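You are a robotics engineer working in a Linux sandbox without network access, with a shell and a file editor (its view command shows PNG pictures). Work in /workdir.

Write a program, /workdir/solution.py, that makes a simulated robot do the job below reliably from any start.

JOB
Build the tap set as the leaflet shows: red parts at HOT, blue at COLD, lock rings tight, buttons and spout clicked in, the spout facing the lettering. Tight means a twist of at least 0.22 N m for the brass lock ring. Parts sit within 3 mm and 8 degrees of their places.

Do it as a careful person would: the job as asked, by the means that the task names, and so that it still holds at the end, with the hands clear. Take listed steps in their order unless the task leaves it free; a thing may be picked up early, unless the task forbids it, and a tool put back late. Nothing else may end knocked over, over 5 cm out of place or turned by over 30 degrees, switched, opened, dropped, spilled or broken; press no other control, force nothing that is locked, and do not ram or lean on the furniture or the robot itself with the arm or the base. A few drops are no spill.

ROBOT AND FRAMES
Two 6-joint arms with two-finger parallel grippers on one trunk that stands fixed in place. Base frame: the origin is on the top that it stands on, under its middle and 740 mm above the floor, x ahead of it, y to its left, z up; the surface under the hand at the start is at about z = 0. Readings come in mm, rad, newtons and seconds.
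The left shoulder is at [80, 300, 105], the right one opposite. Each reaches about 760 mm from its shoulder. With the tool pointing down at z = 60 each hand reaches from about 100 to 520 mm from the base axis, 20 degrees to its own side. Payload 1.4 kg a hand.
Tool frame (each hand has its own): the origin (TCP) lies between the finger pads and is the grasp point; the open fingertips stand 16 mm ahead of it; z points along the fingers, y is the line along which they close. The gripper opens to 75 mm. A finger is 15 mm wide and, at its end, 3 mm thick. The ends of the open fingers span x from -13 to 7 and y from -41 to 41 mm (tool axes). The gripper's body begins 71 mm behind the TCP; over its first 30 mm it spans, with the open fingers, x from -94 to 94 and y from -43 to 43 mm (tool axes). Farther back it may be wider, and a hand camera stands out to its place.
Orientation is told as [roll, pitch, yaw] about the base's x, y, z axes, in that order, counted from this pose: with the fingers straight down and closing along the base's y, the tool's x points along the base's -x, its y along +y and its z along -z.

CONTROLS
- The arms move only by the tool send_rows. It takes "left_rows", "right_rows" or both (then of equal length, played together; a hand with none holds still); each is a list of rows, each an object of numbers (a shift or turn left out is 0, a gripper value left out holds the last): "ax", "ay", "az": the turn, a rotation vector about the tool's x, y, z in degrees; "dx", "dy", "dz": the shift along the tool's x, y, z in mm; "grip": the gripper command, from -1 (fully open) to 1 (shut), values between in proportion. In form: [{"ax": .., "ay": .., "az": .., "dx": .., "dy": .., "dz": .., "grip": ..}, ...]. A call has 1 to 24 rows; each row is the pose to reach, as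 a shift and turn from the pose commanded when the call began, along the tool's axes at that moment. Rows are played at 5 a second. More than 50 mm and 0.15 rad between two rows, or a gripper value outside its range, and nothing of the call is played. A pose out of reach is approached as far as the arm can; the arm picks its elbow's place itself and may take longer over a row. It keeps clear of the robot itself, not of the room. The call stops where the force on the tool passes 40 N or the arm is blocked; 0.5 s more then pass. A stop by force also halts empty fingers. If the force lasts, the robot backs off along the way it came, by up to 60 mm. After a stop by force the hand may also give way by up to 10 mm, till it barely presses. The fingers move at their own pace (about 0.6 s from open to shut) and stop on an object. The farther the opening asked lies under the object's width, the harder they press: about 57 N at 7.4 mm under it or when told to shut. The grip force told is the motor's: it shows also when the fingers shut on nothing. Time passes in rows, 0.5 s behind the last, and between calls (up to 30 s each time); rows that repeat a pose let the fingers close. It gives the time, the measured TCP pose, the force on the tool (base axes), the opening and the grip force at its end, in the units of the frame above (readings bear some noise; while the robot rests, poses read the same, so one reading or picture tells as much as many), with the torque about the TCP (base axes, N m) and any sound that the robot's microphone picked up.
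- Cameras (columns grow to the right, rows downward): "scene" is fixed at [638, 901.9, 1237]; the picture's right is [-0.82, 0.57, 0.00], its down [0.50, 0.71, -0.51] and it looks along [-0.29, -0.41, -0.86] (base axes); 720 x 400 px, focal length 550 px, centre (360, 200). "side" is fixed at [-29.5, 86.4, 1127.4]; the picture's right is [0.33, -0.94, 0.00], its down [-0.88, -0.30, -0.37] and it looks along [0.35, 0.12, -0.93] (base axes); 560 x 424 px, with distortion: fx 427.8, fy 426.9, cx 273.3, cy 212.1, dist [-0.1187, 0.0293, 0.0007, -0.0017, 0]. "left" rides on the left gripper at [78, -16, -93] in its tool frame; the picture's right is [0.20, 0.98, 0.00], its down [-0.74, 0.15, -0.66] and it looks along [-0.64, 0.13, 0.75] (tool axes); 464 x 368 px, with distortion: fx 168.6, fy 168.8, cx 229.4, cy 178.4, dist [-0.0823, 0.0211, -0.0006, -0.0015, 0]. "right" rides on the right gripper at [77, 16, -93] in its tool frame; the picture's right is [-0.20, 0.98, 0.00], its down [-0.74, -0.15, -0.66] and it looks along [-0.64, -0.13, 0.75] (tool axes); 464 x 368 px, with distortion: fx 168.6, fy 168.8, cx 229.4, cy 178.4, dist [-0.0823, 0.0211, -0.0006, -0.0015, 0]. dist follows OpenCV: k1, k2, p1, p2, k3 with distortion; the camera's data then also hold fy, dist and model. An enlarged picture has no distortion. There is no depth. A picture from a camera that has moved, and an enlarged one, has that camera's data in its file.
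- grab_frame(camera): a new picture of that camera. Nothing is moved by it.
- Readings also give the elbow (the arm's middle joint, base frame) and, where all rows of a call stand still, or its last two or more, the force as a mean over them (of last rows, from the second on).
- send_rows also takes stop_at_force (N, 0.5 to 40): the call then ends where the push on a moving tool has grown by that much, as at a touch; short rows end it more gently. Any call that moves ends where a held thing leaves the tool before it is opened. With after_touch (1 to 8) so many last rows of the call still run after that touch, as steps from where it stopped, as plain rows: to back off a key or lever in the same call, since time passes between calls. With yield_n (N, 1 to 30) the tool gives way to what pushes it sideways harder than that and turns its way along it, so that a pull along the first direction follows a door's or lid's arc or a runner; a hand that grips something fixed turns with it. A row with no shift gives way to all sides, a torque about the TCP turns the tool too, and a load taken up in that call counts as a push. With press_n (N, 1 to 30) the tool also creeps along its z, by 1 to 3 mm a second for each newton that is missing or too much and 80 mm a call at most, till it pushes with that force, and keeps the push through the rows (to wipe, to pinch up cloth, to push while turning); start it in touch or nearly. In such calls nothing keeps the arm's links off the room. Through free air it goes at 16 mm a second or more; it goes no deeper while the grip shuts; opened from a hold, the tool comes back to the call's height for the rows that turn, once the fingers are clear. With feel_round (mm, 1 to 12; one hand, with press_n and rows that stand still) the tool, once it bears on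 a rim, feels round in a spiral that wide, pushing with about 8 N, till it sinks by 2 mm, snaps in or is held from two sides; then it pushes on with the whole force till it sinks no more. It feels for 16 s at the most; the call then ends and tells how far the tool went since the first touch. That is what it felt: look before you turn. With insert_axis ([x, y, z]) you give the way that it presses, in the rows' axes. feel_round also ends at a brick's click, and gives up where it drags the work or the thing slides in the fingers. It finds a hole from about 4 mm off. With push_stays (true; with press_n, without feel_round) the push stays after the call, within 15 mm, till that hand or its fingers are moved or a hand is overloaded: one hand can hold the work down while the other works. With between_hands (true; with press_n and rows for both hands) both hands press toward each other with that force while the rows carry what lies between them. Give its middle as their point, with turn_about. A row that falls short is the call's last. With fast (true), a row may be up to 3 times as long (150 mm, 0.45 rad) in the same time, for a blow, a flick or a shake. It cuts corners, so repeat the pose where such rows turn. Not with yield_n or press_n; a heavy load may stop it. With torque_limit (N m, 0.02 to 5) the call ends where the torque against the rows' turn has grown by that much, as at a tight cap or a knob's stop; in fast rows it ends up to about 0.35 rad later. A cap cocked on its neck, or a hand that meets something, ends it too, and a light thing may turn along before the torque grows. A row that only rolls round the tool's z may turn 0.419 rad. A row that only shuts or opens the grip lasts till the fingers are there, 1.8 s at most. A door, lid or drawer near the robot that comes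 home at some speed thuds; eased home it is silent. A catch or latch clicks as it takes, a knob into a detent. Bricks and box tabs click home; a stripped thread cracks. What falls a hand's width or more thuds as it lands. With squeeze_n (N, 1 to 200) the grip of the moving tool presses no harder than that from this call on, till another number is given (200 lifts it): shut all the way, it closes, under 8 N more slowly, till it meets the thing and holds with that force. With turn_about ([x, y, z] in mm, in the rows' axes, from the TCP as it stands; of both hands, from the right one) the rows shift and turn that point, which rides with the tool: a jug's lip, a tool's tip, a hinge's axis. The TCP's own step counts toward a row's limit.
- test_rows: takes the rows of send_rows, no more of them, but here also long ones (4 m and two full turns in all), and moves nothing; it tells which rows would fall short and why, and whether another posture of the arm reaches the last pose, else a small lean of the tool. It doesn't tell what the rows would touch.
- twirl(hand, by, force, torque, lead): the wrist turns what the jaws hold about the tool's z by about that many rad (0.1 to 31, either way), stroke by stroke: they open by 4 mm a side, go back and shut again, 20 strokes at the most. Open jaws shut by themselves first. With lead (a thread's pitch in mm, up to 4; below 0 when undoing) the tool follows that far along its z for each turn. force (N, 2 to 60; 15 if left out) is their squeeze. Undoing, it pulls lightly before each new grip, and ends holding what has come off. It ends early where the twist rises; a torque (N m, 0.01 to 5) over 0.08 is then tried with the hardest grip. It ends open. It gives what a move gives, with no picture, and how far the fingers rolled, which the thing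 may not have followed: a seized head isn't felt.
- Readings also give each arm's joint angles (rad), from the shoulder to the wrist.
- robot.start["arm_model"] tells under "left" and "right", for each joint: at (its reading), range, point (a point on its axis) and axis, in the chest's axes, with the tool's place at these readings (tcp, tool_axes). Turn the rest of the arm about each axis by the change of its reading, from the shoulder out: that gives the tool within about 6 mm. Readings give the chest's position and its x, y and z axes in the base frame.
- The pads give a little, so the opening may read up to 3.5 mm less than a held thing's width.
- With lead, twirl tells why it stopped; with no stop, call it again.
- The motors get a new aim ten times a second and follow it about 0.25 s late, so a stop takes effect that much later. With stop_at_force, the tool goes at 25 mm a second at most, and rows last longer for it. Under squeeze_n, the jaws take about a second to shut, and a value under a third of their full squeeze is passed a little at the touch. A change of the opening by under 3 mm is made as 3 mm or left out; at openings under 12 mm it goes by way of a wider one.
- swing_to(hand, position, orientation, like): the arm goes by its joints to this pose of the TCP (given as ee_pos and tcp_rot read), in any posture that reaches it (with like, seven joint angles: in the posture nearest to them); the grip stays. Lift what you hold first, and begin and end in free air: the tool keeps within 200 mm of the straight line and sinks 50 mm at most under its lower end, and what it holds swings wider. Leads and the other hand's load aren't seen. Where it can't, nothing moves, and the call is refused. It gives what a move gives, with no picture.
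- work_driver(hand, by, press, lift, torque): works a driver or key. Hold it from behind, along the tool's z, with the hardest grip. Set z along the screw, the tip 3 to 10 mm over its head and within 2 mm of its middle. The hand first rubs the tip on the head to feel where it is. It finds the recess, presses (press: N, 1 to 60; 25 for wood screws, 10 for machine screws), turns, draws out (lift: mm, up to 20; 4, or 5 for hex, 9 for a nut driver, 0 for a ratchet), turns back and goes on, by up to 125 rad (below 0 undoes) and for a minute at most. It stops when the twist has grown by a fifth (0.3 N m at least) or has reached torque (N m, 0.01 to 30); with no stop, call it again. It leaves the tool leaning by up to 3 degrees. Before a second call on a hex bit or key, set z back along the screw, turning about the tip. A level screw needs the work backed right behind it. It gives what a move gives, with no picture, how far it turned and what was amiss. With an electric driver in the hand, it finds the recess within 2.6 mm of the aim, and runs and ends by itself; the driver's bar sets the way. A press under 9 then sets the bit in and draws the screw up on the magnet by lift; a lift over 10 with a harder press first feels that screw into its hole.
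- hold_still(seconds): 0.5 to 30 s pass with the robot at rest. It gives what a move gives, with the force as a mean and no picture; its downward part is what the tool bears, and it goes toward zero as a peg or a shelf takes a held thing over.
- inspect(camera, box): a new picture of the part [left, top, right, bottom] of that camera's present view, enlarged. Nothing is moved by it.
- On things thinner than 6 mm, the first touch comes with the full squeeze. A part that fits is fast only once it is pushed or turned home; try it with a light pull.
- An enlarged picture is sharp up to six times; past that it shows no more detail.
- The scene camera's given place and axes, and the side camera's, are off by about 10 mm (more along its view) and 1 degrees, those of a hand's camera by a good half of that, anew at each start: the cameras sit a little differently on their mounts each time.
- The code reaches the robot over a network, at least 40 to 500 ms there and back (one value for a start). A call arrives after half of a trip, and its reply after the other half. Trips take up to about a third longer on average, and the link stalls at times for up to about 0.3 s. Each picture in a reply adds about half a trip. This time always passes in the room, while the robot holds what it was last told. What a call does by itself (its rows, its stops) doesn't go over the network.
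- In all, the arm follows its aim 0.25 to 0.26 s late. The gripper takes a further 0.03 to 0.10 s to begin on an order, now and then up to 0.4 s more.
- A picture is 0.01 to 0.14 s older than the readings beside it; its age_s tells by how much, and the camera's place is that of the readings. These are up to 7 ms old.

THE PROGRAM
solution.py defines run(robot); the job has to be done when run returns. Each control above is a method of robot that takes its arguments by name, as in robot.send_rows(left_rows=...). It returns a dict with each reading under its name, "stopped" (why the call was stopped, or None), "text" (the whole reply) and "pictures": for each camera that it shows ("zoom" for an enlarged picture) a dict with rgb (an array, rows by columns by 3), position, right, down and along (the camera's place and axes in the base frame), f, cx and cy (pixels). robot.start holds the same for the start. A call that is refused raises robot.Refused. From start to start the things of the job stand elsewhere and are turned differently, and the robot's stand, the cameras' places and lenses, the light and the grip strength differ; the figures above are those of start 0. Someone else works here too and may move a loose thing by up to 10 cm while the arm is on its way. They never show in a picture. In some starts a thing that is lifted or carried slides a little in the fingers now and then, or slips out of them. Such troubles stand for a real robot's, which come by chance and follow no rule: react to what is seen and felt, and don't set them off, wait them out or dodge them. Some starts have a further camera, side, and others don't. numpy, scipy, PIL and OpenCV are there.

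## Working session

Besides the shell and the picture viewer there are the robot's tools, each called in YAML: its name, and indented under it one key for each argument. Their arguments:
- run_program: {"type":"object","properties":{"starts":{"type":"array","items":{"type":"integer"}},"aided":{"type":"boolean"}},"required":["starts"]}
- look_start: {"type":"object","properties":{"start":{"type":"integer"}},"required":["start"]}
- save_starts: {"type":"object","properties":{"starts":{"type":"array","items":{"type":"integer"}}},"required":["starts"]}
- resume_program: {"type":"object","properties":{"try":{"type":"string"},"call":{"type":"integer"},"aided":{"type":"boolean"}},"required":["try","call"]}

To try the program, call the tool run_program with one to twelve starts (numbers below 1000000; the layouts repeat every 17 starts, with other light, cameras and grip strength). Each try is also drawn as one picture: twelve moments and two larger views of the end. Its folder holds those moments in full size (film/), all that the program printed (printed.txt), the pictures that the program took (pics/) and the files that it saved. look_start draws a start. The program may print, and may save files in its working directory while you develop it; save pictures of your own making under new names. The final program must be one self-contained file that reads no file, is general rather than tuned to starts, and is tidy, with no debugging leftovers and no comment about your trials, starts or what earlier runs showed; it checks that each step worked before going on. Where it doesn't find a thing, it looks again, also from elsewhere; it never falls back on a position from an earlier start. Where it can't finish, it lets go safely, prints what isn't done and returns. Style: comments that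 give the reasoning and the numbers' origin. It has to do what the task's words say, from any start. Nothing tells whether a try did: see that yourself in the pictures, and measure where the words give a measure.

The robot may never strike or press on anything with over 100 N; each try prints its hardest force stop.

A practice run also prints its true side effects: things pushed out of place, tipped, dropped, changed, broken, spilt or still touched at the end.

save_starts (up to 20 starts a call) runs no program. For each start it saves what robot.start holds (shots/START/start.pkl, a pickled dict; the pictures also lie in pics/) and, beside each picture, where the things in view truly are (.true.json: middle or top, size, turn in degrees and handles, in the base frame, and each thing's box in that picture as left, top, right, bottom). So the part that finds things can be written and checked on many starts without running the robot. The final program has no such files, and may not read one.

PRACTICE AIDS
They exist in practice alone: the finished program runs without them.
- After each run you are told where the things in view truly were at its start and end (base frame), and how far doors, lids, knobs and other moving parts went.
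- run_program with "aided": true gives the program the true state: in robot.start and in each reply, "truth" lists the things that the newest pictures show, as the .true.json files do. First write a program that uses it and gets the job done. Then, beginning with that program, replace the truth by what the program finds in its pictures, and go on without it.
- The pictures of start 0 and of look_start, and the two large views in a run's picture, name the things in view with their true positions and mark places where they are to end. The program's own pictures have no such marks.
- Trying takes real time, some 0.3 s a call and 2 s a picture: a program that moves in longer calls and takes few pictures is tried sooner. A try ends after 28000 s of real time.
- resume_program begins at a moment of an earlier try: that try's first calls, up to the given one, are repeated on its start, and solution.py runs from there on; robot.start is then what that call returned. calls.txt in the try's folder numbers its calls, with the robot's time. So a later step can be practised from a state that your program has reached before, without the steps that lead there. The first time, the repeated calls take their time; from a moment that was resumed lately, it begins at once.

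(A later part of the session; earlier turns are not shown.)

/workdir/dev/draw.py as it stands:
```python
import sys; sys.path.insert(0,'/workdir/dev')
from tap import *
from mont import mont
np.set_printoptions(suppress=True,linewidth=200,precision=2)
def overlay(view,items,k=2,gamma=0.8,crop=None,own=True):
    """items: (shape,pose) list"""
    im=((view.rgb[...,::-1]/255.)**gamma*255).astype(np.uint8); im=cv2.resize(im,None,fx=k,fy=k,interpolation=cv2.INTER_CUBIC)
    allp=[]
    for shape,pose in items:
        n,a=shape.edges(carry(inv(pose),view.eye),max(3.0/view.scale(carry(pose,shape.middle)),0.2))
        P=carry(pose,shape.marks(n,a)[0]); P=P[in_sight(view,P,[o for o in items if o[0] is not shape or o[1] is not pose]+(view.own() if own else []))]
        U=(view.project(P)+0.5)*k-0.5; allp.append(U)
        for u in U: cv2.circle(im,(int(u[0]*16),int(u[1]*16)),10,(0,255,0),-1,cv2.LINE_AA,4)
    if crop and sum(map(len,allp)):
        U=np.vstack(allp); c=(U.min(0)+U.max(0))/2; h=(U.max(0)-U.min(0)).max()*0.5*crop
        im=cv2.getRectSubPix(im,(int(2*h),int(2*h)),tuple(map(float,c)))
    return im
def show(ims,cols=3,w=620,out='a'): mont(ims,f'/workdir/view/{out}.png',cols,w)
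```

```bash
cd /workdir; cat src/a_core.py
```

```text
import collections
import contextlib
import functools
import itertools

import cv2
import numpy as np
from scipy.optimize import least_squares
from scipy.spatial.transform import Rotation

# ----------------------------------------------------------------------------------------------
# Poses: 4 x 4 matrices, in mm. Most helpers also take stacks of them.
# ----------------------------------------------------------------------------------------------

DOWN = np.diag([-1.0, 1.0, -1.0, 1.0])      # the tool at roll = pitch = yaw = 0


def shift(x=0.0, y=0.0, z=0.0):
    x, y, z = np.broadcast_arrays(x, y, z)
    T = np.tile(np.eye(4), x.shape + (1, 1))
    T[..., 0, 3], T[..., 1, 3], T[..., 2, 3] = x, y, z
    return T


def turn(axis, degrees):
    a = np.radians(degrees)
    i, j = {'x': (1, 2), 'y': (2, 0), 'z': (0, 1)}[axis]
    T = np.tile(np.eye(4), np.shape(a) + (1, 1))
    T[..., i, i] = T[..., j, j] = np.cos(a)
    T[..., j, i], T[..., i, j] = np.sin(a), -np.sin(a)
    return T


def step(v):
    """The pose for a shift v[:3] in mm and a rotation vector v[3:] in degrees."""
    v = np.asarray(v, float)
    T = shift(v[..., 0], v[..., 1], v[..., 2])
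    rotations = Rotation.from_rotvec(v[..., 3:].reshape(-1, 3), degrees=True)
    T[..., :3, :3] = rotations.as_matrix().reshape(v.shape[:-1] + (3, 3))
    return T


def gap(A, B):
    """The step that leads from A to B, along A's axes."""
    D = inv(A) @ B
    return np.concatenate([D[..., :3, 3], Rotation.from_matrix(D[..., :3, :3]).as_rotvec(degrees=True)], axis=-1)


def lever(B):
    """The matrix that turns a small step of a pose A into the step of the pose A @ B."""
    return np.array([gap(B, step(v) @ B) for v in 0.01 * np.eye(6)]).T / 0.01


def carry(T, points):
    return np.asarray(points, float) @ np.swapaxes(T[..., :3, :3], -1, -2) + (
        T[..., None, :3, 3] if T.ndim > 2 else T[:3, 3])


def lowest(T, points):
    """The height of the lowest of these points in each pose."""
    return np.min(T[..., 2, :3] @ points.T, axis=-1) + T[..., 2, 3]


def unit(v):
    return v / (norm(v, axis=-1, keepdims=True) + 1e-12)


def heading(v):
    return np.degrees(np.arctan2(v[..., 1], v[..., 0]))


def wrap(degrees, period=360.0):
    return (degrees + period / 2) % period - period / 2


def angle(a, b):
    return np.degrees(np.arccos(np.clip(np.sum(unit(a) * unit(b), axis=-1), -1, 1)))


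def off_line(points, a, b):
    """How far points are from the line between a and b."""
    shares = np.sum((points - a) * (b - a), axis=-1, keepdims=True) / np.sum((b - a) ** 2, axis=-1, keepdims=True)
    return norm(points - a - np.clip(shares, 0, 1) * (b - a), axis=-1)


def line(A, B, stride=25.0, twist=6.0):
    """Poses on the straight way from A (left out) to B, at most stride mm or twist degrees apart."""
    d = gap(A, B)
    n = int(max(1, np.ceil(norm(d[:3]) / stride), np.ceil(norm(d[3:]) / twist)))
    return np.array([A @ step(d * k / n) for k in range(1, n + 1)])


def tool_at(point, facing, lean=0.0):
    """The tool with its fingers leaning from straight down toward the heading 'facing'."""
    point = np.asarray(point, float)
    return shift(*np.moveaxis(point, -1, 0)) @ turn('z', facing) @ turn('y', -np.asarray(lean)) @ DOWN


inv = np.linalg.inv
norm = np.linalg.norm
UP = np.array([0.0, 0.0, 1.0])


class Trouble(Exception):
    """A step did not work; the text says what was seen or felt."""


class Stopped(Trouble):
    """The robot ended a move early."""


# The last three come up where a picture or a plan offers nothing to choose from.
MISHAPS = Trouble, ValueError, IndexError, cv2.error


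# ----------------------------------------------------------------------------------------------
# Pictures
# ----------------------------------------------------------------------------------------------

def camera_pose(picture):
    T = shift(*picture['position'])
    T[:3, :3] = Rotation.from_matrix(np.c_[picture['right'], picture['down'], picture['along']]).as_matrix()
    return T


class View:
    """A picture. That of a hand's camera keeps the arm's reading, so its place follows the calibration."""

    def __init__(self, picture, arm=None):
        self.rgb = picture['rgb']
        self.size = np.array(self.rgb.shape[1::-1])
        self.focal = np.array([picture['f'], picture.get('fy', picture['f'])])
        self.centre = np.array([picture['cx'], picture['cy']])
        self.dist = np.array(picture.get('dist', np.zeros(5)), float)
        self.arm, self.pose = arm, camera_pose(picture)
        if arm:
            self.read = self.pose @ inv(arm.told_mount)
            self.opening = arm.opening
            self.update()

    def update(self):
        self.hand = self.arm.true_pose(self.read)
        self.pose = self.hand @ self.arm.mount

    @property
    def eye(self):
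        return self.pose[:3, 3]

    def project(self, points):
        """Pixels of points in the base frame; far outside the picture for those out of view."""
        X = (points - self.eye) @ self.pose[:3, :3]
        xy = X[..., :2] / np.maximum(X[..., 2:], 1e-3)
        r2 = np.sum(xy * xy, axis=-1, keepdims=True)
        xy = np.where(r2 < 6.0, xy, 50.0)       # the lens formula folds back beyond the field of view
        if self.dist.any():
            k1, k2, p1, p2, k3 = self.dist
            r2, x, y = np.minimum(r2, 6.0), xy[..., :1], xy[..., 1:]
            xy = xy * (1 + r2 * (k1 + r2 * (k2 + r2 * k3))) + np.concatenate(
                [2 * p1 * x * y + p2 * (r2 + 2 * x * x), p1 * (r2 + 2 * y * y) + 2 * p2 * x * y], axis=-1)
        return xy * self.focal + self.centre

    def inside(self, pixels, border=3):
        return np.all((pixels >= border) & (pixels <= self.size - 1 - border), axis=-1)

    def rays(self, pixels):
        pixels = np.asarray(pixels, float)
        xy = ((pixels - self.centre) / self.focal).reshape(-1, 1, 2)
        if self.dist.any():
            xy = cv2.undistortPointsIter(xy, np.eye(3), self.dist, None, None, (cv2.TERM_CRITERIA_COUNT, 20, 0))
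        d = np.c_[xy.reshape(-1, 2), np.ones(len(xy))] @ self.pose[:3, :3].T
        return unit(d).reshape(pixels.shape[:-1] + (3,))

    def on_ray(self, rays, z):
        return self.eye + rays * ((z - self.eye[2]) / np.minimum(rays[..., 2], -1e-3))[..., None]

    def at_height(self, pixels, z):
        return self.on_ray(self.rays(pixels), z)

    def own(self):
        """The hand's own parts in this view, as (shape, pose)."""
        return hand_parts(self.hand, self.opening)

    def scale(self, point):
        """Pixels a millimetre at this point."""
        return self.focal[0] / max((point - self.eye) @ self.pose[:3, 2], 10.0)


# ----------------------------------------------------------------------------------------------
# The arms
# ----------------------------------------------------------------------------------------------

# Measured on the arms: how far each joint trails its aim (degrees, at a reach of 200 mm), and its stiffness
# (N m a degree).
FRICTION = np.array([0.2, 0.33, 0.25, 0.28, 0.25, 0.25])
STIFFNESS = np.radians([80, 80, 80, 10, 10, 10])
# Fitted, within 5 mm, to where test_rows says that the left hand would meet the robot's body: balls (x, y, z, radius)
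# for the gripper and for a finger, which stay 40 mm from the upper arm's axis, from a rod along the foot's plate
# and, less exactly, from one along the camera pole, which stands between the arms and leans back.
GRIPPER_BALLS = np.array([(91, -23, -129, 19), (73, -17, -111, 25), (-76, 0, -96, 55), (-7, 36, -83, 19),
                          (-13, -13, -82, 36)])
FINGER_BALLS = np.array([(1, 1, 3, 15), (0, 10, -38, 19), (-1, 19, -66, 18), (-52, -5, -61, 41)])
PLATE_ROD = np.array([(0, -67, 37), (0, 67, 37)])
POLE_ROD = np.array([(10, 0, 25), (-200, 0, 560)])


def as_rows(start, poses):
    """The rows that lead from the start through these poses. A turn that grows past half a circle is counted on."""
    rows = [np.zeros(6)]
    for row in gap(start, np.asarray(poses)):
        other_way = row - np.r_[0, 0, 0, 360 * unit(row[3:])]
        rows.append(min(row, other_way, key=lambda option: norm(option - rows[-1])))
    return [dict(zip(('dx', 'dy', 'dz', 'ax', 'ay', 'az'), map(float, row))) for row in rows[1:]]


class Link:
    """The robot, with the newest of all its readings and all sounds that it has heard."""

    def __init__(self, robot):
        self.robot, self.readings, self.sounds = robot, dict(robot.start), ''

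    def call(self, control, **arguments):
        try:
            reply = getattr(self.robot, control)(**arguments)
        except self.robot.Refused as refusal:
            raise Trouble('%s is refused: %s' % (control, refusal))
        self.readings.update(reply)
        self.sounds += ' %s' % reply['heard'] if reply.get('heard') else ''
        return reply

    @property
    def clicked(self):
        """Whether a catch has snapped in and has not popped out since."""
        return self.sounds.rfind('snap') > self.sounds.rfind('pop')


class Arm:
    """Kinematics, calibration and moves of one arm. Poses are true ones unless they are called 'read'.

    Joint angles, in degrees, are: heading, shoulder, elbow, wrist pitch, wrist swing, wrist roll.
    """

    def __init__(self, link, name):
        self.link, self.name = link, name
        start = link.robot.start
        model = start['arm_model'][name]
        used = [i for i, (low, high) in enumerate(model['range']) if high > low]
        points = np.array(model['point'])[used] + start['chest position']
        axes = unit(np.array(model['axis'])[used])
        tool = shift(*(np.array(model['tcp']) + start['chest position']))
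        tool[:3, :3] = Rotation.from_matrix(np.array(model['tool_axes']).T).as_matrix()
        # The last two axes meet in the wrist's centre, so the joints can be solved in closed form.
        wrist = points[4] + axes[4] * ((points[5] - points[4]) @ axes[4])
        self.base = np.r_[points[0][:2], points[1][2]]
        self.shoulder = norm(points[1] - self.base)
        self.links = [norm(points[2] - points[1]), norm(points[3] - points[2]), norm(wrist - points[3])]
        self.wrist = carry(inv(tool), wrist)
        at = self.joints(tool)
        sense = np.sign(np.sum(self.chain(at)[2] * axes, axis=1))
        room = np.degrees(np.array(model['range'])[used] - np.array(model['at'])[used, None])
        self.limits = np.sort(at[:, None] + sense[:, None] * room, axis=1)
        self.side = np.sign(self.base[1])
        self.first, self.command, self.sag = self.read, self.read, np.zeros(6)
        self.load = self.held = None      # the thing in the fingers, and its pose in the tool's frame
        self.neighbour = self.skeleton(self.read) * [1, -1, 1]      # the other arm's, as it waits
        self.told_mount = inv(self.read) @ camera_pose(start['pictures'][name])
        self.set_errors(np.zeros(21))

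    # -- kinematics

    def chain(self, q):
        """The tool's pose, and a point on each joint's axis and that axis."""
        q = np.moveaxis(np.asarray(q, float), -1, 0)
        frames = [shift(*self.base) @ turn('z', q[0])]
        frames.append(frames[-1] @ shift(x=self.shoulder) @ turn('y', q[1]))
        frames.append(frames[-1] @ shift(z=self.links[0]) @ turn('y', q[2]))
        frames.append(frames[-1] @ shift(z=self.links[1]) @ turn('y', q[3]))
        frames.append(frames[-1] @ shift(z=self.links[2]) @ turn('x', q[4]))
        frames.append(frames[-1] @ turn('z', q[5]))
        points = np.stack([f[..., :3, 3] for f in frames], axis=-2)
        axes = np.stack([f[..., :3, k] for f, k in zip(frames, (2, 1, 1, 1, 0, 2))], axis=-2)
        return frames[-1] @ shift(*-self.wrist), points, axes

    def joints(self, T):
        """The joint angles for a pose, elbow up; beyond the arm's length, those of the arm stretched toward it."""
        centre = T[..., :3, :3] @ self.wrist + T[..., :3, 3] - self.base
        first = heading(centre)
        R = turn('z', -first) @ T
        pitch = np.arctan2(R[..., 0, 2], R[..., 2, 2]) % (2 * np.pi)
        swing = -np.arcsin(np.clip(R[..., 1, 2], -1, 1))
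        roll = np.arctan2(R[..., 1, 0], R[..., 1, 1])
        upper, fore, hand = self.links
        out = norm(centre[..., :2], axis=-1) - self.shoulder - hand * np.sin(pitch)
        high = centre[..., 2] - hand * np.cos(pitch)
        elbow = np.arccos(np.clip((out ** 2 + high ** 2 - upper ** 2 - fore ** 2) / (2 * upper * fore), -1, 1))
        shoulder = np.arctan2(out, high) - np.arctan2(fore * np.sin(elbow), upper + fore * np.cos(elbow))
        rest = np.degrees([shoulder, elbow, pitch - shoulder - elbow, swing, roll])
        return np.stack([first, *rest], axis=-1)

    def skeleton(self, T):
        """The foot's lower end, the shoulder, the elbow, the wrist's two joints and the TCP."""
        points = self.chain(self.joints(T))[1]
        points[..., 0, 2], points[..., 5, :] = 0, T[..., :3, 3]
        return points

    def room(self, T, opening=40.0):
        """Degrees that the motor nearest to its end has left in this true pose. An elbow bent by under 24
        degrees counts as at its end, since the arm then swings instead of coming to rest. Also counted, in
        like measure, is the room before the robot refuses to come nearer to itself."""
        q = self.motors(T)
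        ends = np.minimum(q - self.limits[:, 0], self.limits[:, 1] - q).min(axis=-1)
        elbow, body, other = 0.7 * (q[..., 2] - 24), 0.6 * (self.spare(q, opening) + 2), 0.25 * (self.apart(T) - 85)
        return np.min([ends, elbow, body, other], axis=0)

    def spare(self, q, opening):
        """How much nearer the robot would let the hand come to its body."""
        tool, joints, _ = self.chain(q)
        finger = FINGER_BALLS + [0, opening / 2, 0, 0]
        balls = np.vstack([GRIPPER_BALLS * [1, self.side, 1, 1], finger, finger * [1, -1, 1, 1]])
        upper_arms = [(joints[..., 1:2, :], joints[..., 2:3, :]), self.neighbour[1:3]]
        rods = upper_arms + [PLATE_ROD + self.base * [1, 1, 0], PLATE_ROD + self.neighbour[0], POLE_ROD]
        points = carry(tool, balls[:, :3])
        return np.min([off_line(points, *rod) - balls[:, 3] for rod in rods], axis=(0, -1)) - 40

    def apart(self, T):
        """How far the hand stays from the axes of the other arm's forearm and hand. As test_rows tells, the robot
        wants 90 to 130 mm."""
        points = carry(T, [(-60, 0, -90), (78, 0, -93), (0, 0, -40), self.wrist])
        axes = zip(self.neighbour[2:-1], self.neighbour[3:])
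        return np.min([off_line(points, a, b) + [0, 0, 20, -25] for a, b in axes], axis=(0, -1))

    def friction(self, q):
        """The shoulder's friction grows with the weight's lever; that of the other joints hardly changes."""
        reach = norm(self.chain(q)[0][:2, 3] - self.base[:2])
        return FRICTION * [1, max(reach / 200, 1), 1, 1, 1, 1]

    # -- calibration

    def set_errors(self, errors):
        """Six of the camera's mount, the six motors' zeros, the give of four joints, five of the arm's foot."""
        self.errors = errors
        self.mount = self.told_mount @ step(errors[:6])
        self.foot = shift(*self.base[:2]) @ step(np.r_[errors[16:], 0]) @ shift(*-self.base[:2])

    def joint_errors(self, q):
        # A joint gives in proportion to the weight's lever about it. The masses (kg) of upper arm,
        # forearm, wrist and gripper are rough: their scale goes into the fitted give (degrees a N m).
        tool, points, axes = self.chain(q)
        masses = ((1.2, (points[..., 1, :] + points[..., 2, :]) / 2, 2),
                  (1.0, (points[..., 2, :] + points[..., 3, :]) / 2, 3),
                  (0.4, points[..., 4, :], 4),
                  (0.9, points[..., 5, :] + 70 * tool[..., :3, 2], 6))
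        torque = np.zeros(np.shape(q))
        for kg, centre, carried_by in masses:
            levers = np.cross(centre[..., None, :] - points, -UP)
            torque += kg * 9.81e-3 * np.sum(levers * axes, axis=-1) * (np.arange(6) < carried_by)
        return self.errors[6:12] + np.r_[0, self.errors[12:16], 0] * torque

    def true_pose(self, read):
        q = self.joints(read)
        return self.foot @ self.chain(q + self.joint_errors(q))[0]

    def motors(self, true):
        """The angles that the motors read in this true pose."""
        q = self.joints(inv(self.foot) @ true)
        return q - self.joint_errors(q - self.joint_errors(q))

    # -- readings

    @property
    def read(self):
        readings = self.link.readings
        T = shift(*readings[self.name + '_ee_pos'])
        T[:3, :3] = Rotation.from_euler('xyz', readings[self.name + '_tcp_rot']).as_matrix()
        return T @ DOWN

    @property
    def pose(self):
        return self.true_pose(self.read)

    @property
    def opening(self):
        return self.link.readings[self.name + '_opening']

    def lens(self, pose=None):
        """A view for working out pixels only: that of the camera with the hand in this pose."""
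        view = View(self.link.robot.start['pictures'][self.name])
        view.pose = (self.pose if pose is None else pose) @ self.mount
        return view

    def look(self):
        return View(self.link.call('grab_frame', camera=self.name)['pictures'][self.name], self)

    def zoom(self, box):
        box = [int(round(v)) for v in np.clip(box, 0, np.tile(self.lens().size, 2))]
        return View(self.link.call('inspect', camera=self.name, box=box)['pictures']['zoom'], self)

    # -- moves

    def play(self, goals, rest=0, **options):
        """Command these read poses, in as many rows as they need, and rest some rows at the last."""
        reads = [self.command]
        for T in goals:
            reads.extend(line(reads[-1], T, 45.0, 8.2))      # a row may be 50 mm and 8.6 degrees long
        reads += reads[-1:] * rest
        part, later = reads[1:25], reads[25:]
        reply = self.link.call('send_rows', **{self.name + '_rows': as_rows(self.command, part)}, **options)
        self.command = part[-1]
        if reply['stopped']:
            self.anchor()
            raise Stopped('the %s arm stopped: %s' % (self.name, reply['stopped']))
        if any('out of reach' in key for key in reply):      # by a little, or only on the way, this does no harm
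            self.anchor()
            if norm(gap(self.read, part[-1])[:3]) > (60 if later else 12):
                raise Stopped('the %s arm cannot get there' % self.name)
        if later:
            self.play(later, **options)

    def allows(self, poses):
        """Whether the robot would let the hand go through these true poses: it knows its own body best."""
        reads = self.chain(self.motors(np.asarray(poses)))[0][::-((len(poses) - 1) // 24 + 1)][::-1]
        with contextlib.suppress(Trouble):
            reply = self.link.call('test_rows', **{self.name + '_rows': as_rows(self.command, reads)})
            return 'fall short' not in reply['text']
        return False

    def inward(self, pose):
        """The pose 3 mm nearer to the nearest part of the robot's body. That is the one to ask the robot about,
        since it does not tell of the last 3 mm that it leaves out."""
        ways = (np.array([self.base, self.neighbour[0], POLE_ROD[0]]) - pose[:3, 3]) * [1, 1, 0]
        return shift(*3 * unit(min(ways, key=norm))) @ pose

    def aim(self, angles, **options):
        limited = np.clip(angles, *(self.limits + [0.5, -0.5]).T)
        self.play(self.chain(limited)[0], **options)

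    def follow(self, poses, rest=2):
        """Go through true poses, then let the soft joints come to rest for some rows."""
        self.aim(self.motors(np.asarray(poses)) + self.sag, rest=rest)

    def settle(self, goal, within=0.8, tries=3):
        """Come to rest close to a true pose, in free air. A sway that dies away leaves each joint in
        the middle of its friction; what is left then is the arm's sag, which later aims allow for."""
        q = self.motors(goal)
        sways = np.multiply.outer([1, -0.85, 0.7, -0.55, 0.4, -0.25, 0, 0], 2.2 * self.friction(q))
        for _ in range(tries):
            self.aim(q + self.sag + sways)
            self.sag = np.clip(self.sag + 0.6 * (q - self.joints(self.read)), -1.5, 1.5)
            if norm(gap(self.pose, goal)[:3]) < within:
                break

    def glide(self, poses, push=0.0, point=None, **options):
        """Follow true poses closely: each joint is aimed ahead by its friction. With a push (N, straight
        down through the point) each is also aimed as far beyond as that force will bend it back."""
        q = self.motors(np.asarray(poses))
        ahead = self.friction(q[-1]) * np.tanh(np.diff(q, axis=0, prepend=[self.joints(self.read)]) / 0.15)
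        tool, points, axes = self.chain(q[-1])
        at = tool[:3, 3] if point is None else carry(inv(self.foot), point)
        bend = np.sum(np.cross(at - points, -UP) * axes, axis=-1) / 1000 / STIFFNESS
        aims = q + self.sag + ahead + np.multiply.outer(np.broadcast_to(push, len(q)), bend)
        return self.aim([*aims, aims[-1]], **options)

    def reach(self, goal, within=0.9):
        """Go straight to a true pose near things, where there is no room to sway."""
        self.glide(line(self.pose, goal, 8.0, 4.0))
        for _ in range(4):
            if not within < norm(gap(self.pose, goal)[:3]) < 10:      # farther off, something is in the way
                break
            self.sag = np.clip(self.sag + 0.3 * (self.motors(goal) - self.joints(self.read)), -1.5, 1.5)
            self.glide([goal])

    def anchor(self):
        """Make the commanded pose known again after a stop, by commanding the pose that is read."""
        readings, read = self.link.readings, self.read
        with contextlib.suppress(Trouble):
            self.link.call('swing_to', hand=self.name, position=readings[self.name + '_ee_pos'],
                           orientation=readings[self.name + '_tcp_rot'], like=readings[self.name + '_joint angles'])
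        self.command = read

    def joint_way(self, A, B, stride=35.0):
        """Poses from A to B with all joints turning evenly, which stays within their ranges."""
        a, b = self.joints(A), self.joints(B)
        coarse = self.chain(np.linspace(a, b, 6))[0]
        length = sum(max(norm(d[:3]) / stride, norm(d[3:]) / 7.0) for d in map(gap, coarse[:-1], coarse[1:]))
        return self.chain(np.linspace(a, b, int(length) + 2)[1:])[0]

    def set_grip(self, opening, **options):
        row = {'grip': float(np.clip(1 - 2 * opening / 75.0, -1, 1))}
        return self.link.call('send_rows', **{self.name + '_rows': [row, row]}, **options)

    def around(self, facing, reach, z, lean, roll=0.0):
        """A pose given from this arm's base; headings count toward the arm's own side."""
        a = np.radians(facing * self.side)
        point = np.stack([self.base[0] + reach * np.cos(a), self.base[1] + reach * np.sin(a), z + 0 * a], axis=-1)
        return tool_at(point, facing * self.side, lean) @ turn('z', roll)

    def bones(self, poses):
        """Points on the axes of the upper arm's far half, of the forearm and of the wrist's motor, which stands
        out by some 100 mm, with the hand in these poses."""
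        _, points, axes = self.chain(self.joints(poses))
        shares = np.array([0.5, 0.75, 1, 1.2, 1.4, 1.6, 1.8, 2])
        links = np.maximum(1 - np.abs(shares[:, None] - np.arange(3)), 0) @ points[..., 1:4, :]
        return np.concatenate([links, points[..., 4:5, :] - axes[..., 4:5, :] * [[33], [66]]], axis=-2)

    def limbs(self, pose):
        """The upper arm and the forearm with the hand in this pose, as (shape, pose)."""
        _, points, axes = self.chain(self.joints(pose))
        ways = unit(points[2:4] - points[1:3])
        frames = shift(*points[1:3].T)
        frames[:, :3, :3] = np.stack([np.cross(axes[1:3], ways), axes[1:3], ways], axis=-1)
        return [(LIMB, frame) for frame in frames]
```

```bash
cd /workdir; ls runs/074_start3023 runs/074_start3023/pics | head -40; tail -14 runs/074_start3023/calls.txt | cut -c1-400; tail -12 runs/074_start3023/moves.txt | cut -c1-300; cat solution.py; grep -c pop runs/0[67]*/log.txt | grep -v ":0"; cat dev/devlog.py
```

```text
runs/074_start3023:
001.pkl
001_seat.jpg
002.pkl
002_on.jpg
003.pkl
003_held.jpg
004.pkl
004_held.jpg
calls.txt
film
film.png
log.txt
moves.txt
pics
printed.txt
solution.py

runs/074_start3023/pics:
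1075_zoom.json
1075_zoom.png
1076_zoom.json
1076_zoom.png
1089_zoom.json
1089_zoom.png
1095_zoom.json
1095_zoom.png
1022 1791.7 s send_rows
1023 1792.9 s send_rows
1024 1793.1 s inspect
1025 1796.5 s send_rows
1026 1797.7 s send_rows
1027 1798.9 s send_rows
1028 1800.1 s send_rows
1029 1801.3 s send_rows
1030 1801.5 s inspect
1031 1805.0 s send_rows
1032 1806.3 s send_rows
1033 1807.5 s send_rows
1034 1808.9 s send_rows
1035 1810.8 s send_rows
1790 r glide reach 2 at [ 339.1 -199.4  128.6] q [19.  7. 81. 84.  4. 21.] cmd-read [ 0.15 -0.15 -0.23 -0.85  0.47 -0.18] F [-0.9 -0.4 -0.2]
1792 r glide reach 2 at [ 339.2 -199.6  128.7] q [19.  7. 81. 84.  4. 21.] cmd-read [ 0.15 -0.17 -0.16 -0.99  0.53 -0.17] F [1.5 0.7 0.1]
1793 r glide reach 2 at [ 339.1 -199.5  128.7] q [19.  7. 81. 84.  4. 21.] cmd-read [ 0.15 -0.19 -0.11 -1.15  0.55  0.16] F [0.4 0.5 1.2]
1796 r glide reach 3 at [ 339.1 -199.5  128.6] q [20.  7. 81. 84.  3. 17.] cmd-read [ 0.32  0.08 -0.33 -0.97  0.28 -0.38] F [-0.1  0.  -0.5]
1798 r glide reach 2 at [ 339.1 -199.3  128.5] q [20.  7. 81. 84.  4. 17.] cmd-read [ 0.11  0.34 -0.53 -1.04  0.45 -0.3 ] F [-1.2 -0.9 -0.1]
1799 r glide reach 2 at [ 339.2 -199.4  128.5] q [20.  7. 81. 84.  4. 17.] cmd-read [-0.14  0.23 -0.45 -1.25  0.08 -0.38] F [-2.5 -1.5  0.1]
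1800 r glide reach 2 at [ 339.1 -199.4  128.6] q [20.  7. 81. 84.  4. 17.] cmd-read [-0.15 -0.02 -0.39 -1.28  0.08 -0.38] F [-2.3 -0.6 -0.6]
1801 r glide reach 2 at [ 339.2 -199.5  128.5] q [20.  7. 81. 84.  4. 17.] cmd-read [-0.16  0.27 -0.48 -1.46  0.04 -0.4 ] F [-3.1 -1.1  0.3]
1805 r glide press 3 at [ 339.2 -199.5  127. ] q [20.  7. 81. 83.  4. 17.] cmd-read [-0.03  1.48  1.28 -2.    0.43 -0.2 ] F [-1.1  0.2  7.5]
1806 r glide press 3 at [ 339.3 -199.5  126.2] q [20.  7. 82. 83.  4. 17.] cmd-read [-0.07  2.47  1.93 -2.13  0.51 -0.04] F [-1.3 -1.2 10.9]
1808 r glide let_go 2 at [ 340.  -199.5  127.3] q [20.  7. 81. 83.  4. 17.] cmd-read [ 0.04  0.13 -0.13 -0.8   0.21 -0.19] F [1.5 0.8 1.7]
1811 r glide let_go 6 at [ 338.9 -198.7  168.4] q [20.  7. 72. 92.  4. 17.] cmd-read [ 0.17  0.16 -0.97  0.49  0.26  0.07] F [-0.7 -0.5 -1.7]
import sys; sys.path.insert(0,'/workdir/dev')
from devlog import *
import tap
class J(Dev,Fitter): pass
@guarded
def run(robot):
    j=resumed(J,robot,'072_start3023',182)
    s=[t for t in j.things if t.kind is SPOUT][0]
    j.turn_home(s); j.confirm(s,0.0)
    print(tr(j))
runs/074_start3023/log.txt:1
import sys,pickle,time,traceback,copy,resource,faulthandler; sys.path.insert(0,'/workdir/dev')
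import draw
from tap import *
KIND={'red valve':RED_VALVE,'blue valve':BLUE_VALVE,'silver bell cover':BELL,'gold cross handle':HANDLE,'gold spout collar':COLLAR,'brass lock ring':RING,'red button':RED_BUTTON,'blue button':BLUE_BUTTON,'silver spout':SPOUT,'valve block':BLOCK,'tap set leaflet':LEAFLET}
LOG=open('log.txt','w',buffering=1); faulthandler.enable(LOG); PEAK=[0]
def fmt(v): return np.array2string(np.array(v,float),precision=2,suppress_small=True,max_line_width=300) if isinstance(v,np.ndarray) or isinstance(v,list) and v and not isinstance(v[0],str) else '%.2f'%v if isinstance(v,(float,np.floating)) else str(v)
def pack(v): return dict(rgb=v.rgb,f=v.focal[0],fy=v.focal[1],cx=v.centre[0],cy=v.centre[1],dist=v.dist,position=v.pose[:3,3],right=v.pose[:3,0],down=v.pose[:3,1],along=v.pose[:3,2],hand=v.hand,opening=v.opening,arm=v.arm.name)
class Dev:
    n=0
    def log(s,*v): print('%4.0f'%s.link.readings['clock'],*map(fmt,v),file=LOG)
    def note(s,tag,thing,view,fit,*more):
        if tag=='map': return pickle.dump((s.deck,[(t.kind.name,t.pose) for t in s.things],[a.errors for a in s.arms]),open('found.pkl','wb'))
        Dev.n+=1; D=dict(tag=tag,deck=s.deck,things=[(t.kind.name,t.pose) for t in s.things])
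        if fit is None:
            D.update(view=pack(thing),more=view if tag=='seed' else view and view[:1]); s.log('#%d'%Dev.n,tag,thing.arm.name,thing.eye.round(),'cpu %.0f'%time.process_time())
        else:
            ref=view.hand@view.arm.held if tag=='held' else thing.pose
            s.log('#%d'%Dev.n,tag,thing.kind.name,fit.quality,*more,fit.pose[:3,3].round() if tag=='try' else gap(ref,fit.pose),*([(inv(view.hand)@fit.pose)[:3,3]] if tag=='held' else []))
            D.update(view=pack(view),name=thing.kind.name,pose=fit.pose,guess=ref,q=fit.quality,more=more)
            cv2.imwrite(f'{Dev.n:03d}_{tag}.jpg',draw.overlay(view,[(thing.shape,fit.pose)],k=1)[::-1,::-1])
        pickle.dump(D,open(f'{Dev.n:03d}.pkl','wb'))
SEEN={}; ARMS=[]
_init=Arm.__init__
def init(self,*a): _init(self,*a); ARMS.append(self)
Arm.__init__=init
_call=Link.call
def call(self,control,**kw):
    r=_call(self,control,**kw)
    m=resource.getrusage(resource.RUSAGE_SELF).ru_maxrss//1024
    for t in (r.get('truth') or []):
        L=SEEN.setdefault(t['name'],[]); c=np.array(t['centre']); two=t['name'] in ('silver bell cover','gold cross handle','brass lock ring')
        o=min(L,key=lambda o:norm(o[0]-c),default=None)
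        if o is None or two and norm(o[0]-c)>30: L.append([c,t['yaw'],t['tilt'],self.readings['clock']]); continue
        if (norm(o[0]-c)>1.8 or abs(t['tilt']-o[2])>3) and not any(a.load and KIND[t['name']] is a.load.kind for a in ARMS) and c[2]<58+80*('leaflet' in t['name'] or 'spout' in t['name']):
            print('%4.0f'%self.readings['clock'],'MOVED',t['name'],o[0],'->',c,'yaw',o[1],t['yaw'],'tilt',t['tilt'],'since %.0f'%o[3],file=LOG)
        if 'handle' in t['name'] and c[2]>100 and o[0][2]>100 and abs(wrap(t['yaw']-o[1]))>1.5 and not any(a.load and a.load.kind is HANDLE for a in ARMS): print('%4.0f'%self.readings['clock'],'TURNED',c,o[1],t['yaw'],'since %.0f'%o[3],file=LOG)
        o[:]=c,t['yaw'],t['tilt'],self.readings['clock']
    if control=='test_rows' and 'fall short' in r['text']: print('%4.0f'%self.readings['clock'],'REFUSED',sys._getframe(2).f_code.co_name,len(list(kw.values())[0]),r['text'].replace('\n',' ')[:420],file=LOG)
    if control not in ('inspect','grab_frame','test_rows'):
        odd={k:v for k,v in r.items() if (not k.startswith(('left','right','chest','clock','text','pictures','truth','stopped in','hardest','stops so far','head pan')) or 'reach' in k) and v is not None}
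        if odd: print('%4.0f'%r.get('clock',0),'>>',control,str(odd)[:400],file=LOG)
    return r
Link.call=call
MOV=open('moves.txt','w',buffering=1)
_play=Arm.play
def play(self,goals,rest=0,**o):
    want=goals[-1]
    try: _play(self,goals,rest,**o)
    finally:
        R=self.link.readings
        print('%4.0f'%R['clock'],self.name[0],sys._getframe(2).f_code.co_name,sys._getframe(3).f_code.co_name,len(goals),'at',fmt(self.pose[:3,3].round(1)),'q',fmt(self.joints(self.read).round()),'cmd-read',fmt(self.joints(want)-self.joints(self.read)),'F',fmt(R[self.name+'_ft_force']),file=MOV)
Arm.play=play
def guarded(f):
    def g(robot):
        try: f(robot)
        except BaseException: traceback.print_exc(file=LOG); print('CRASH')
    return g

class Proxy:
    def __init__(s,robot,n): s.r=robot; s.start=pickle.load(open(f'/workdir/shots/{n}/start.pkl','rb'))
    def __getattr__(s,k): return getattr(s.r,k)
BY={k.name:k for k in KIND.values()}
def resumed(J,robot,run,number,held=None):
    """A job object as it stood at picture 'number' of an earlier run (held: number of the last 'held' picture)."""
    j=J(Proxy(robot,int(run.split('start')[1])))
    D=pickle.load(open(f'/workdir/runs/{run}/{number:03d}.pkl','rb')); F=pickle.load(open(f'/workdir/runs/{run}/found.pkl','rb'))
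    j.link.readings.update(robot.start); j.deck=D['deck']; j.choose(j.arms[int(j.deck[1,3]<0)]); j.hot_side=1
    for a,e in zip(j.arms,F[2]): a.set_errors(e); a.anchor()
    j.things=[Thing(BY[n],p) for n,p in D['things']]
    for t in j.things:
        g=gap(j.deck,t.pose); t.fitted=abs(g[0])<0.01 and min(abs(g[1]-y) for y in (-100,0,100))<0.01 and t.kind is not SPOUT
    if held:
        H=pickle.load(open(f'/workdir/runs/{run}/{held:03d}.pkl','rb')); a=j.arms[H['view']['arm']=='right']
        a.load=[t for t in j.things if t.kind.name==H['name'] and not t.fitted][0]; a.held=inv(H['view']['hand'])@H['pose']
    return j
def tr(j,name='silver spout'):
    r=j.link.call('grab_frame',camera='scene')
    return [(t['centre'],t['yaw'],t['tilt']) for t in r['truth'] if t['name']==name]
```

```bash
cd /workdir; grep -c "pop" runs/*/log.txt | grep -v ":0"; for d in runs/07[012]_*; do echo == $d; awk '/STEP spout/{f=1} f' $d/log.txt | grep -E "press|turn spout|heard|confirm" | cut -c1-150; done | head -150; grep -n "SPOUT\b" src/b_things.py
```

```text
runs/030_start8/log.txt:1
runs/074_start3023/log.txt:1
== runs/070_start3014
1078 turn spout -0.28 -2.48 0.00 [ 0.78 -3.04  0.47 -1.37 -0.69 -0.01] [-0.39  0.   77.97]
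1085 press 8 [-0.4  0.7  6.9] [-0.09  0.17 -8.54 -0.07  0.15  0.04]
1086 press 13 [-0.8  1.5  9.8] [-0.13  0.34 -9.03  0.05  0.04  0.05]
1087 press 18 [-1.3  0.2 12.5] [-0.45  0.82 -9.62  0.04  0.27  0.05]
1088 >> send_rows {'heard': 'snap'}
1088 press 23 [-0.3 -0.2 19.3] [ -0.91   0.8  -10.7    0.1    0.38   0.06]
1095 confirm [ 0.66  1.07  0.93  0.57 -0.22 -0.94]
== runs/070_start3015
1194 turn spout -99.96 -100.55 -41.16 [ 0.59 -0.53  0.19 -1.03 -2.21 -0.02] [ -6.68  -0.55 107.27]
1224 turn spout -41.43 -44.49 0.00 [ 1.37  0.33 -1.16  0.26 -0.19  0.  ] [-0.39  0.   77.97]
1233 press 8 [-1.2 -1.5  4.5] [-0.16 -0.87 -9.1  -0.2   0.25  0.11]
1234 press 13 [-0.6 -0.3  8.9] [-0.26 -0.97 -9.6  -0.2   0.25  0.11]
1235 press 18 [-1.5  0.  13.4] [ -0.35  -0.89 -10.5   -0.14   0.31   0.12]
1236 >> send_rows {'heard': 'snap'}
1236 press 23 [ 0.1 -0.4 18.8] [ -1.23  -1.84 -11.87  -0.24   0.42  -0.01]
1248 confirm [ 1.45 -0.03 -2.54  0.01  0.61  1.09]
== runs/070_start3016
1577 turn spout -119.64 -119.77 -47.85 [-1.05  1.15  0.33  1.21  0.59 -0.01] [ -5.84  -1.39 106.67]
1609 turn spout -46.97 -49.93 0.00 [ 2.19  0.27  1.19 -0.8  -0.34 -0.  ] [-0.39  0.   77.97]
1619 press 8 [-1.  -1.2  6. ] [ 1.16 -0.72 -7.3  -0.21 -0.1  -0.04]
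1620 press 13 [ 0.   0.2 13.7] [ 1.16 -0.83 -7.7  -0.21 -0.1   0.13]
1622 >> send_rows {'heard': 'snap'}
1622 press 18 [ 0.2 -1.  17.2] [ 0.85 -2.35 -9.19 -0.44  0.02  0.05]
1631 confirm [ 2.86  0.34 -2.56  0.49 -0.34  1.23]
1636 confirm [ 3.91  0.78 -1.53 -0.16 -0.64  1.92]
1644 confirm [ 1.7  -2.15 -1.35 -0.47 -0.08  0.89]
1661 confirm [-0.51  0.22  0.17 -0.05  0.36  1.86]
== runs/070_start3017
1410 turn spout -130.00 -129.92 -47.27 [-1.18 -0.15 -0.07 -0.22  1.87  0.  ] [ 0.39 -0.   77.97]
1440 turn spout -47.65 -47.99 0.00 [ 1.64  0.32 -1.41 -0.27 -0.31 -0.  ] [-0.39  0.   77.97]
1451 press 8 [-0.7  0.9  5.9] [ 0.33 -1.17 -9.83 -0.1   0.12 -0.02]
1452 press 13 [-0.7 -1.   9.1] [ -0.3   -0.74 -10.58  -0.27   0.24   0.19]
1454 press 18 [-1.1  0.3 11.7] [ -0.19  -1.21 -11.17  -0.32   0.3    0.06]
1455 >> send_rows {'heard': 'snap'}
1455 press 23 [-2.4 -1.2 17.1] [ -0.32  -1.64 -12.62  -0.43   0.53   0.05]
1463 confirm [-0.08 -0.44 -1.4  -0.39  0.49 -0.1 ]
== runs/070_start3018
1144 turn spout 9.87 9.64 0.00 [ 1.05 -0.37  1.33  0.04 -0.89  0.  ] [-0.39  0.   77.97]
1152 press 8 [-1.8 -2.5  7. ] [ 0.44  0.01 -7.16 -0.14 -0.1   0.07]
1154 press 13 [ 0.8  0.3 13.1] [ 1.23 -0.78 -7.56 -0.14 -0.1   0.01]
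1155 >> send_rows {'heard': 'snap'}
1155 press 18 [-0.4  0.9 16.5] [ 0.29 -0.4  -9.27 -0.14  0.01 -0.11]
1162 confirm [-0.4  -0.22  0.33  0.31  0.22 -1.68]
== runs/070_start3019
1635 turn spout 109.31 109.39 0.00 [-0.31 -0.41 -1.76  0.08 -0.43  0.  ] [-0.39  0.   77.97]
1650 press 8 [-0.2 -0.7  4.8] [ -1.7   -0.97 -10.05  -0.33   0.46   0.03]
1651 press 13 [ 1.9  0.8 10.2] [ -1.83  -0.97 -10.56  -0.33   0.41   0.03]
1653 press 18 [ 0.8  1.9 15.1] [ -1.66  -1.55 -11.16  -0.32   0.35  -0.02]
1654 >> send_rows {'heard': 'snap'}
1654 press 23 [-1.9 -1.  17.4] [ -2.89  -1.48 -12.78  -0.41   0.74  -0.15]
1670 confirm [-0.44  0.54 -3.18  0.77  0.93 -1.57]
== runs/070_start3020
1488 turn spout -10.11 -11.14 0.00 [ 2.28 -3.65  1.26 -1.22 -1.21 -0.01] [-0.39  0.   77.97]
1499 press 8 [1.4 0.5 6.7] [ 1.04 -0.31 -8.19  0.03 -0.15 -0.22]
1501 press 13 [-0.1  0.5 10.8] [ 0.78 -0.02 -8.68  0.03 -0.04 -0.11]
1502 press 18 [-0.9 -0.6 15.8] [ 0.78  0.07 -9.38  0.03 -0.04 -0.11]
1504 >> send_rows {'heard': 'snap'}
1504 press 23 [ 0.5 -0.2 19.2] [ -0.13   0.05 -10.64   0.14   0.19  -0.09]
1513 confirm [ 2.34 -0.27 -2.09 -1.26 -0.27  2.06]
== runs/070_start3021
1394 turn spout 79.40 80.35 0.00 [ 1.68  0.62  1.06  0.63 -0.84  0.  ] [-0.39  0.   77.97]
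1406 press 8 [-1.1  0.3  7.1] [-1.02  0.44 -7.73  0.03  0.29 -0.07]
1408 press 13 [-2.3 -0.3 12.3] [-1.3   0.48 -8.23 -0.08  0.28 -0.14]
1409 >> send_rows {'heard': 'snap'}
1409 press 18 [-2.3  0.1 14.2] [-3.    0.91 -9.42 -0.05  0.57  0.04]
1425 confirm [-1.25  1.08 -2.08  0.28  0.96 -1.41]
== runs/070_start3022
1420 turn spout -100.95 -101.13 -47.51 [ 1.22 -1.14  0.3  -2.27 -3.9  -0.08] [ -6.68  -0.55 107.27]
1449 turn spout -47.65 -54.14 0.00 [ 1.84  0.76  0.54  0.21 -1.    0.  ] [-0.39  0.   77.97]
1460 press 8 [-0.6  0.2  6.2] [ 0.34  0.21 -7.77 -0.07 -0.06 -0.01]
1461 press 13 [-1.4  0.4  9.8] [ 0.16  0.04 -8.26 -0.13  0.   -0.01]
1462 press 18 [-2.4 -0.4 15.5] [ 0.44 -0.36 -9.16 -0.13  0.01 -0.01]
1464 >> send_rows {'heard': 'snap'}
1464 press 23 [ 0.3 -0.1 19.3] [  0.01   0.18 -10.55  -0.23   0.19   0.08]
1472 confirm [ 0.53  1.18 -1.36  0.33  0.69  0.36]
== runs/071_start3024
1529 turn spout 30.18 29.40 0.00 [ 2.15 -3.93  1.3  -1.93 -1.56 -0.03] [ 0.  0. 78.]
1539 press 8 [0.2 1.2 7.3] [ 1.67 -0.53 -7.72 -0.12 -0.3   0.01]
1540 press 13 [-2.1  0.8  9.8] [ 1.96 -1.16 -8.31 -0.23 -0.3   0.01]
1541 >> send_rows {'heard': 'snap'}
1541 press 18 [-1.   1.9 15.1] [ 1.   -0.83 -9.5  -0.24 -0.24  0.01]
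1550 confirm [ 0.7   1.15  1.53  0.33 -0.63 -0.08]
== runs/072_start3023
1782 turn spout -59.64 -59.91 0.00 [ 0.54  0.46  0.93 -0.07 -0.99 -0.  ] [-0.39  0.   77.97]
1794 press 8 [1.6 0.5 7.7] [-1.06  0.38 -7.08  0.03  0.22  0.03]
1795 press 13 [ 1.   0.7 11.1] [-1.22  0.47 -7.59 -0.03  0.1   0.02]
1797 press 18 [ 0.   0.6 16.5] [-1.31  0.18 -8.18 -0.03  0.16 -0.09]
1798 press 23 [ 1.  -0.2 22.2] [-1.48  0.48 -8.68 -0.02  0.22  0.02]
1800 >> send_rows {'heard': 'snap'}
1800 press 28 [-0.5 -0.3 24.3] [ -1.23  -0.3  -11.47  -0.3    0.46  -0.02]
1807 confirm [ 2.78  0.53 -0.92 -0.35 -0.77 -5.56]
1814 confirm [ 0.95  0.59 -0.83 -0.18 -0.04 -5.33]
== runs/072_start3025
1682 turn spout -71.25 -79.08 0.00 [ 1.2  -0.9   0.2  -2.31 -0.44 -0.01] [ 0.  0. 78.]
1696 press 8 [0.2 0.9 5.2] [ 2.41 -0.61 -8.91  0.02 -0.22 -0.14]
1697 press 13 [ 1.3  0.8 10.5] [ 2.8  -0.91 -9.41  0.01 -0.22 -0.25]
1699 press 18 [ 1.9  0.  16.6] [  2.22   0.04 -10.04   0.01  -0.4    0.04]
1700 >> send_rows {'heard': 'snap'}
1700 press 23 [ 0.2  0.9 19.7] [  1.98  -0.42 -11.61  -0.11  -0.23  -0.14]
1710 confirm [-0.71  0.   -3.07  0.65  1.01 -0.3 ]
== runs/072_start3026
1187 turn spout 101.10 102.60 41.63 [ 0.5  -0.24  0.42  0.38  0.91 -0.  ] [ 1.57 -0.   66.9 ]
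1218 turn spout 41.94 39.55 0.00 [ 2.66 -0.1  -0.31  0.57 -0.54  0.  ] [-0.39  0.   77.97]
1229 press 8 [ 1.4 -0.5  5.4] [ 1.39  0.13 -8.78  0.3  -0.16 -0.09]
1230 press 13 [ 1.2 -0.1 11.4] [ 1.23  0.38 -9.27  0.41 -0.04 -0.07]
1231 press 18 [-1.4  0.5 13.9] [ 1.45  1.39 -9.76  0.42 -0.15  0.04]
1233 >> send_rows {'heard': 'snap'}
1233 press 23 [ 1.3  0.3 18.5] [  1.94   1.48 -10.96   0.41  -0.15  -0.07]
1240 confirm [ 1.01  0.09  1.07 -0.58 -0.36  1.03]
== runs/072_start3027
1485 turn spout -100.87 -102.23 -35.60 [ 0.57  0.25  1.56 -0.29 -0.52 -0.  ] [-15.53  -4.16 121.93]
1518 turn spout -35.60 -36.10 0.00 [ 1.78  0.37  2.17 -0.01 -0.93 -0.  ] [-0.39  0.   77.97]
1529 press 8 [1.2 0.3 9.1] [ 0.36 -0.43 -6.31 -0.18 -0.07  0.16]
1530 press 13 [ 1.7  0.1 16.4] [ 0.36 -0.44 -6.81 -0.18 -0.07  0.04]
1532 >> send_rows {'heard': 'snap'}
1532 press 18 [-1.1 -0.5 16.9] [-0.54 -0.92 -7.99 -0.24 -0.07  0.04]
1541 confirm [-0.25 -0.26 -3.04  0.47  1.2   0.8 ]
== runs/072_start3028
1180 turn spout -60.29 -57.01 0.00 [ 1.05  0.02  1.04 -0.46 -0.69 -0.  ] [-0.39  0.   77.97]
1189 press 8 [-0.5 -0.8  7.6] [ 0.03  0.43 -7.07  0.06 -0.1   0.04]
1190 press 13 [ 0.8  0.1 12. ] [-0.03  0.33 -7.29  0.07  0.01  0.04]
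1191 >> send_rows {'heard': 'snap'}
1191 press 18 [ 1.1 -0.4 17.5] [ 0.51 -0.5  -8.68  0.06 -0.1  -0.02]
1199 confirm [ 0.2  -0.03 -1.46 -0.21  0.48  0.64]
== runs/072_start3029
1120 turn spout 0.38 -0.38 0.00 [ 1.18 -0.8   0.22 -0.44 -0.79 -0.  ] [-0.39  0.   77.97]
1128 press 8 [ 3.1 -0.4  7.7] [ 1.94 -0.34 -8.45 -0.04 -0.03  0.15]
1129 press 13 [ 1.6 -0.4 11.7] [ 1.79 -0.34 -8.93 -0.04 -0.15  0.04]
1130 >> send_rows {'heard': 'snap'}
1130 press 18 [ 0.7 -1.1 16.1] [ 1.16 -1.26 -9.96  0.02  0.08 -0.07]
1138 confirm [ 3.52 -0.8  -2.56  0.04  0.61  1.79]
1144 confirm [ 3.79 -0.59 -1.23 -0.48 -0.52  0.84]
1148 confirm [-0.34 -0.83 -0.39 -0.12  0.34  1.01]
== runs/072_start3030
1325 turn spout -70.12 -70.61 0.00 [ 0.48  0.18 -0.05 -0.18 -0.71 -0.  ] [ -7.92  -0.57 107.2 ]
1338 press 8 [1.6 0.2 8. ] [-0.08 -1.55 -8.83 -0.26  0.12 -0.09]
1339 press 13 [-0.3  0.4 10.7] [-0.55 -1.99 -8.98 -0.38  0.32 -0.23]
1341 >> send_rows {'heard': 'snap'}
1341 press 18 [ 0.9 -0.5 16.2] [ -0.76  -2.59 -10.06  -0.43   0.49  -0.24]
1350 confirm [ 1.8   1.14  0.07  0.   -0.54  2.11]
== runs/072_start3031
1315 turn spout 0.03 -2.14 0.00 [ 0.59  0.23  0.34  0.5  -0.57  0.  ] [-0.39  0.   77.97]
1324 press 8 [-1.   0.3  5.3] [ 0.16 -0.39 -8.2   0.1   0.12 -0.06]
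1325 press 13 [ 2.  -0.1 11.8] [ 0.15  0.6  -8.71  0.04  0.13 -0.01]
1327 press 18 [-1.4 -0.5 14. ] [-0.06  0.79 -9.21  0.04  0.13 -0.01]
1328 >> send_rows {'heard': 'snap'}
1328 press 23 [-3.1 -0.3 18.1] [ -0.06   0.11 -10.51   0.04   0.12  -0.06]
1336 confirm [ 3.09  0.06 -0.41 -0.08 -0.94  0.41]
1341 confirm [ 3.01  0.43  0.68  0.14 -1.03  0.08]
188:SPOUT = Kind('spout', spout_shape(), 360,
193:LOOSE_SPOUT = shift(z=SPOUT.home + 12) @ turn('y', -3.6) @ shift(z=-11)
219:        return self.kind is SPOUT and self.pose[2, 2] > 0.99 and self.level < 2 * HOLE_FLOOR
```

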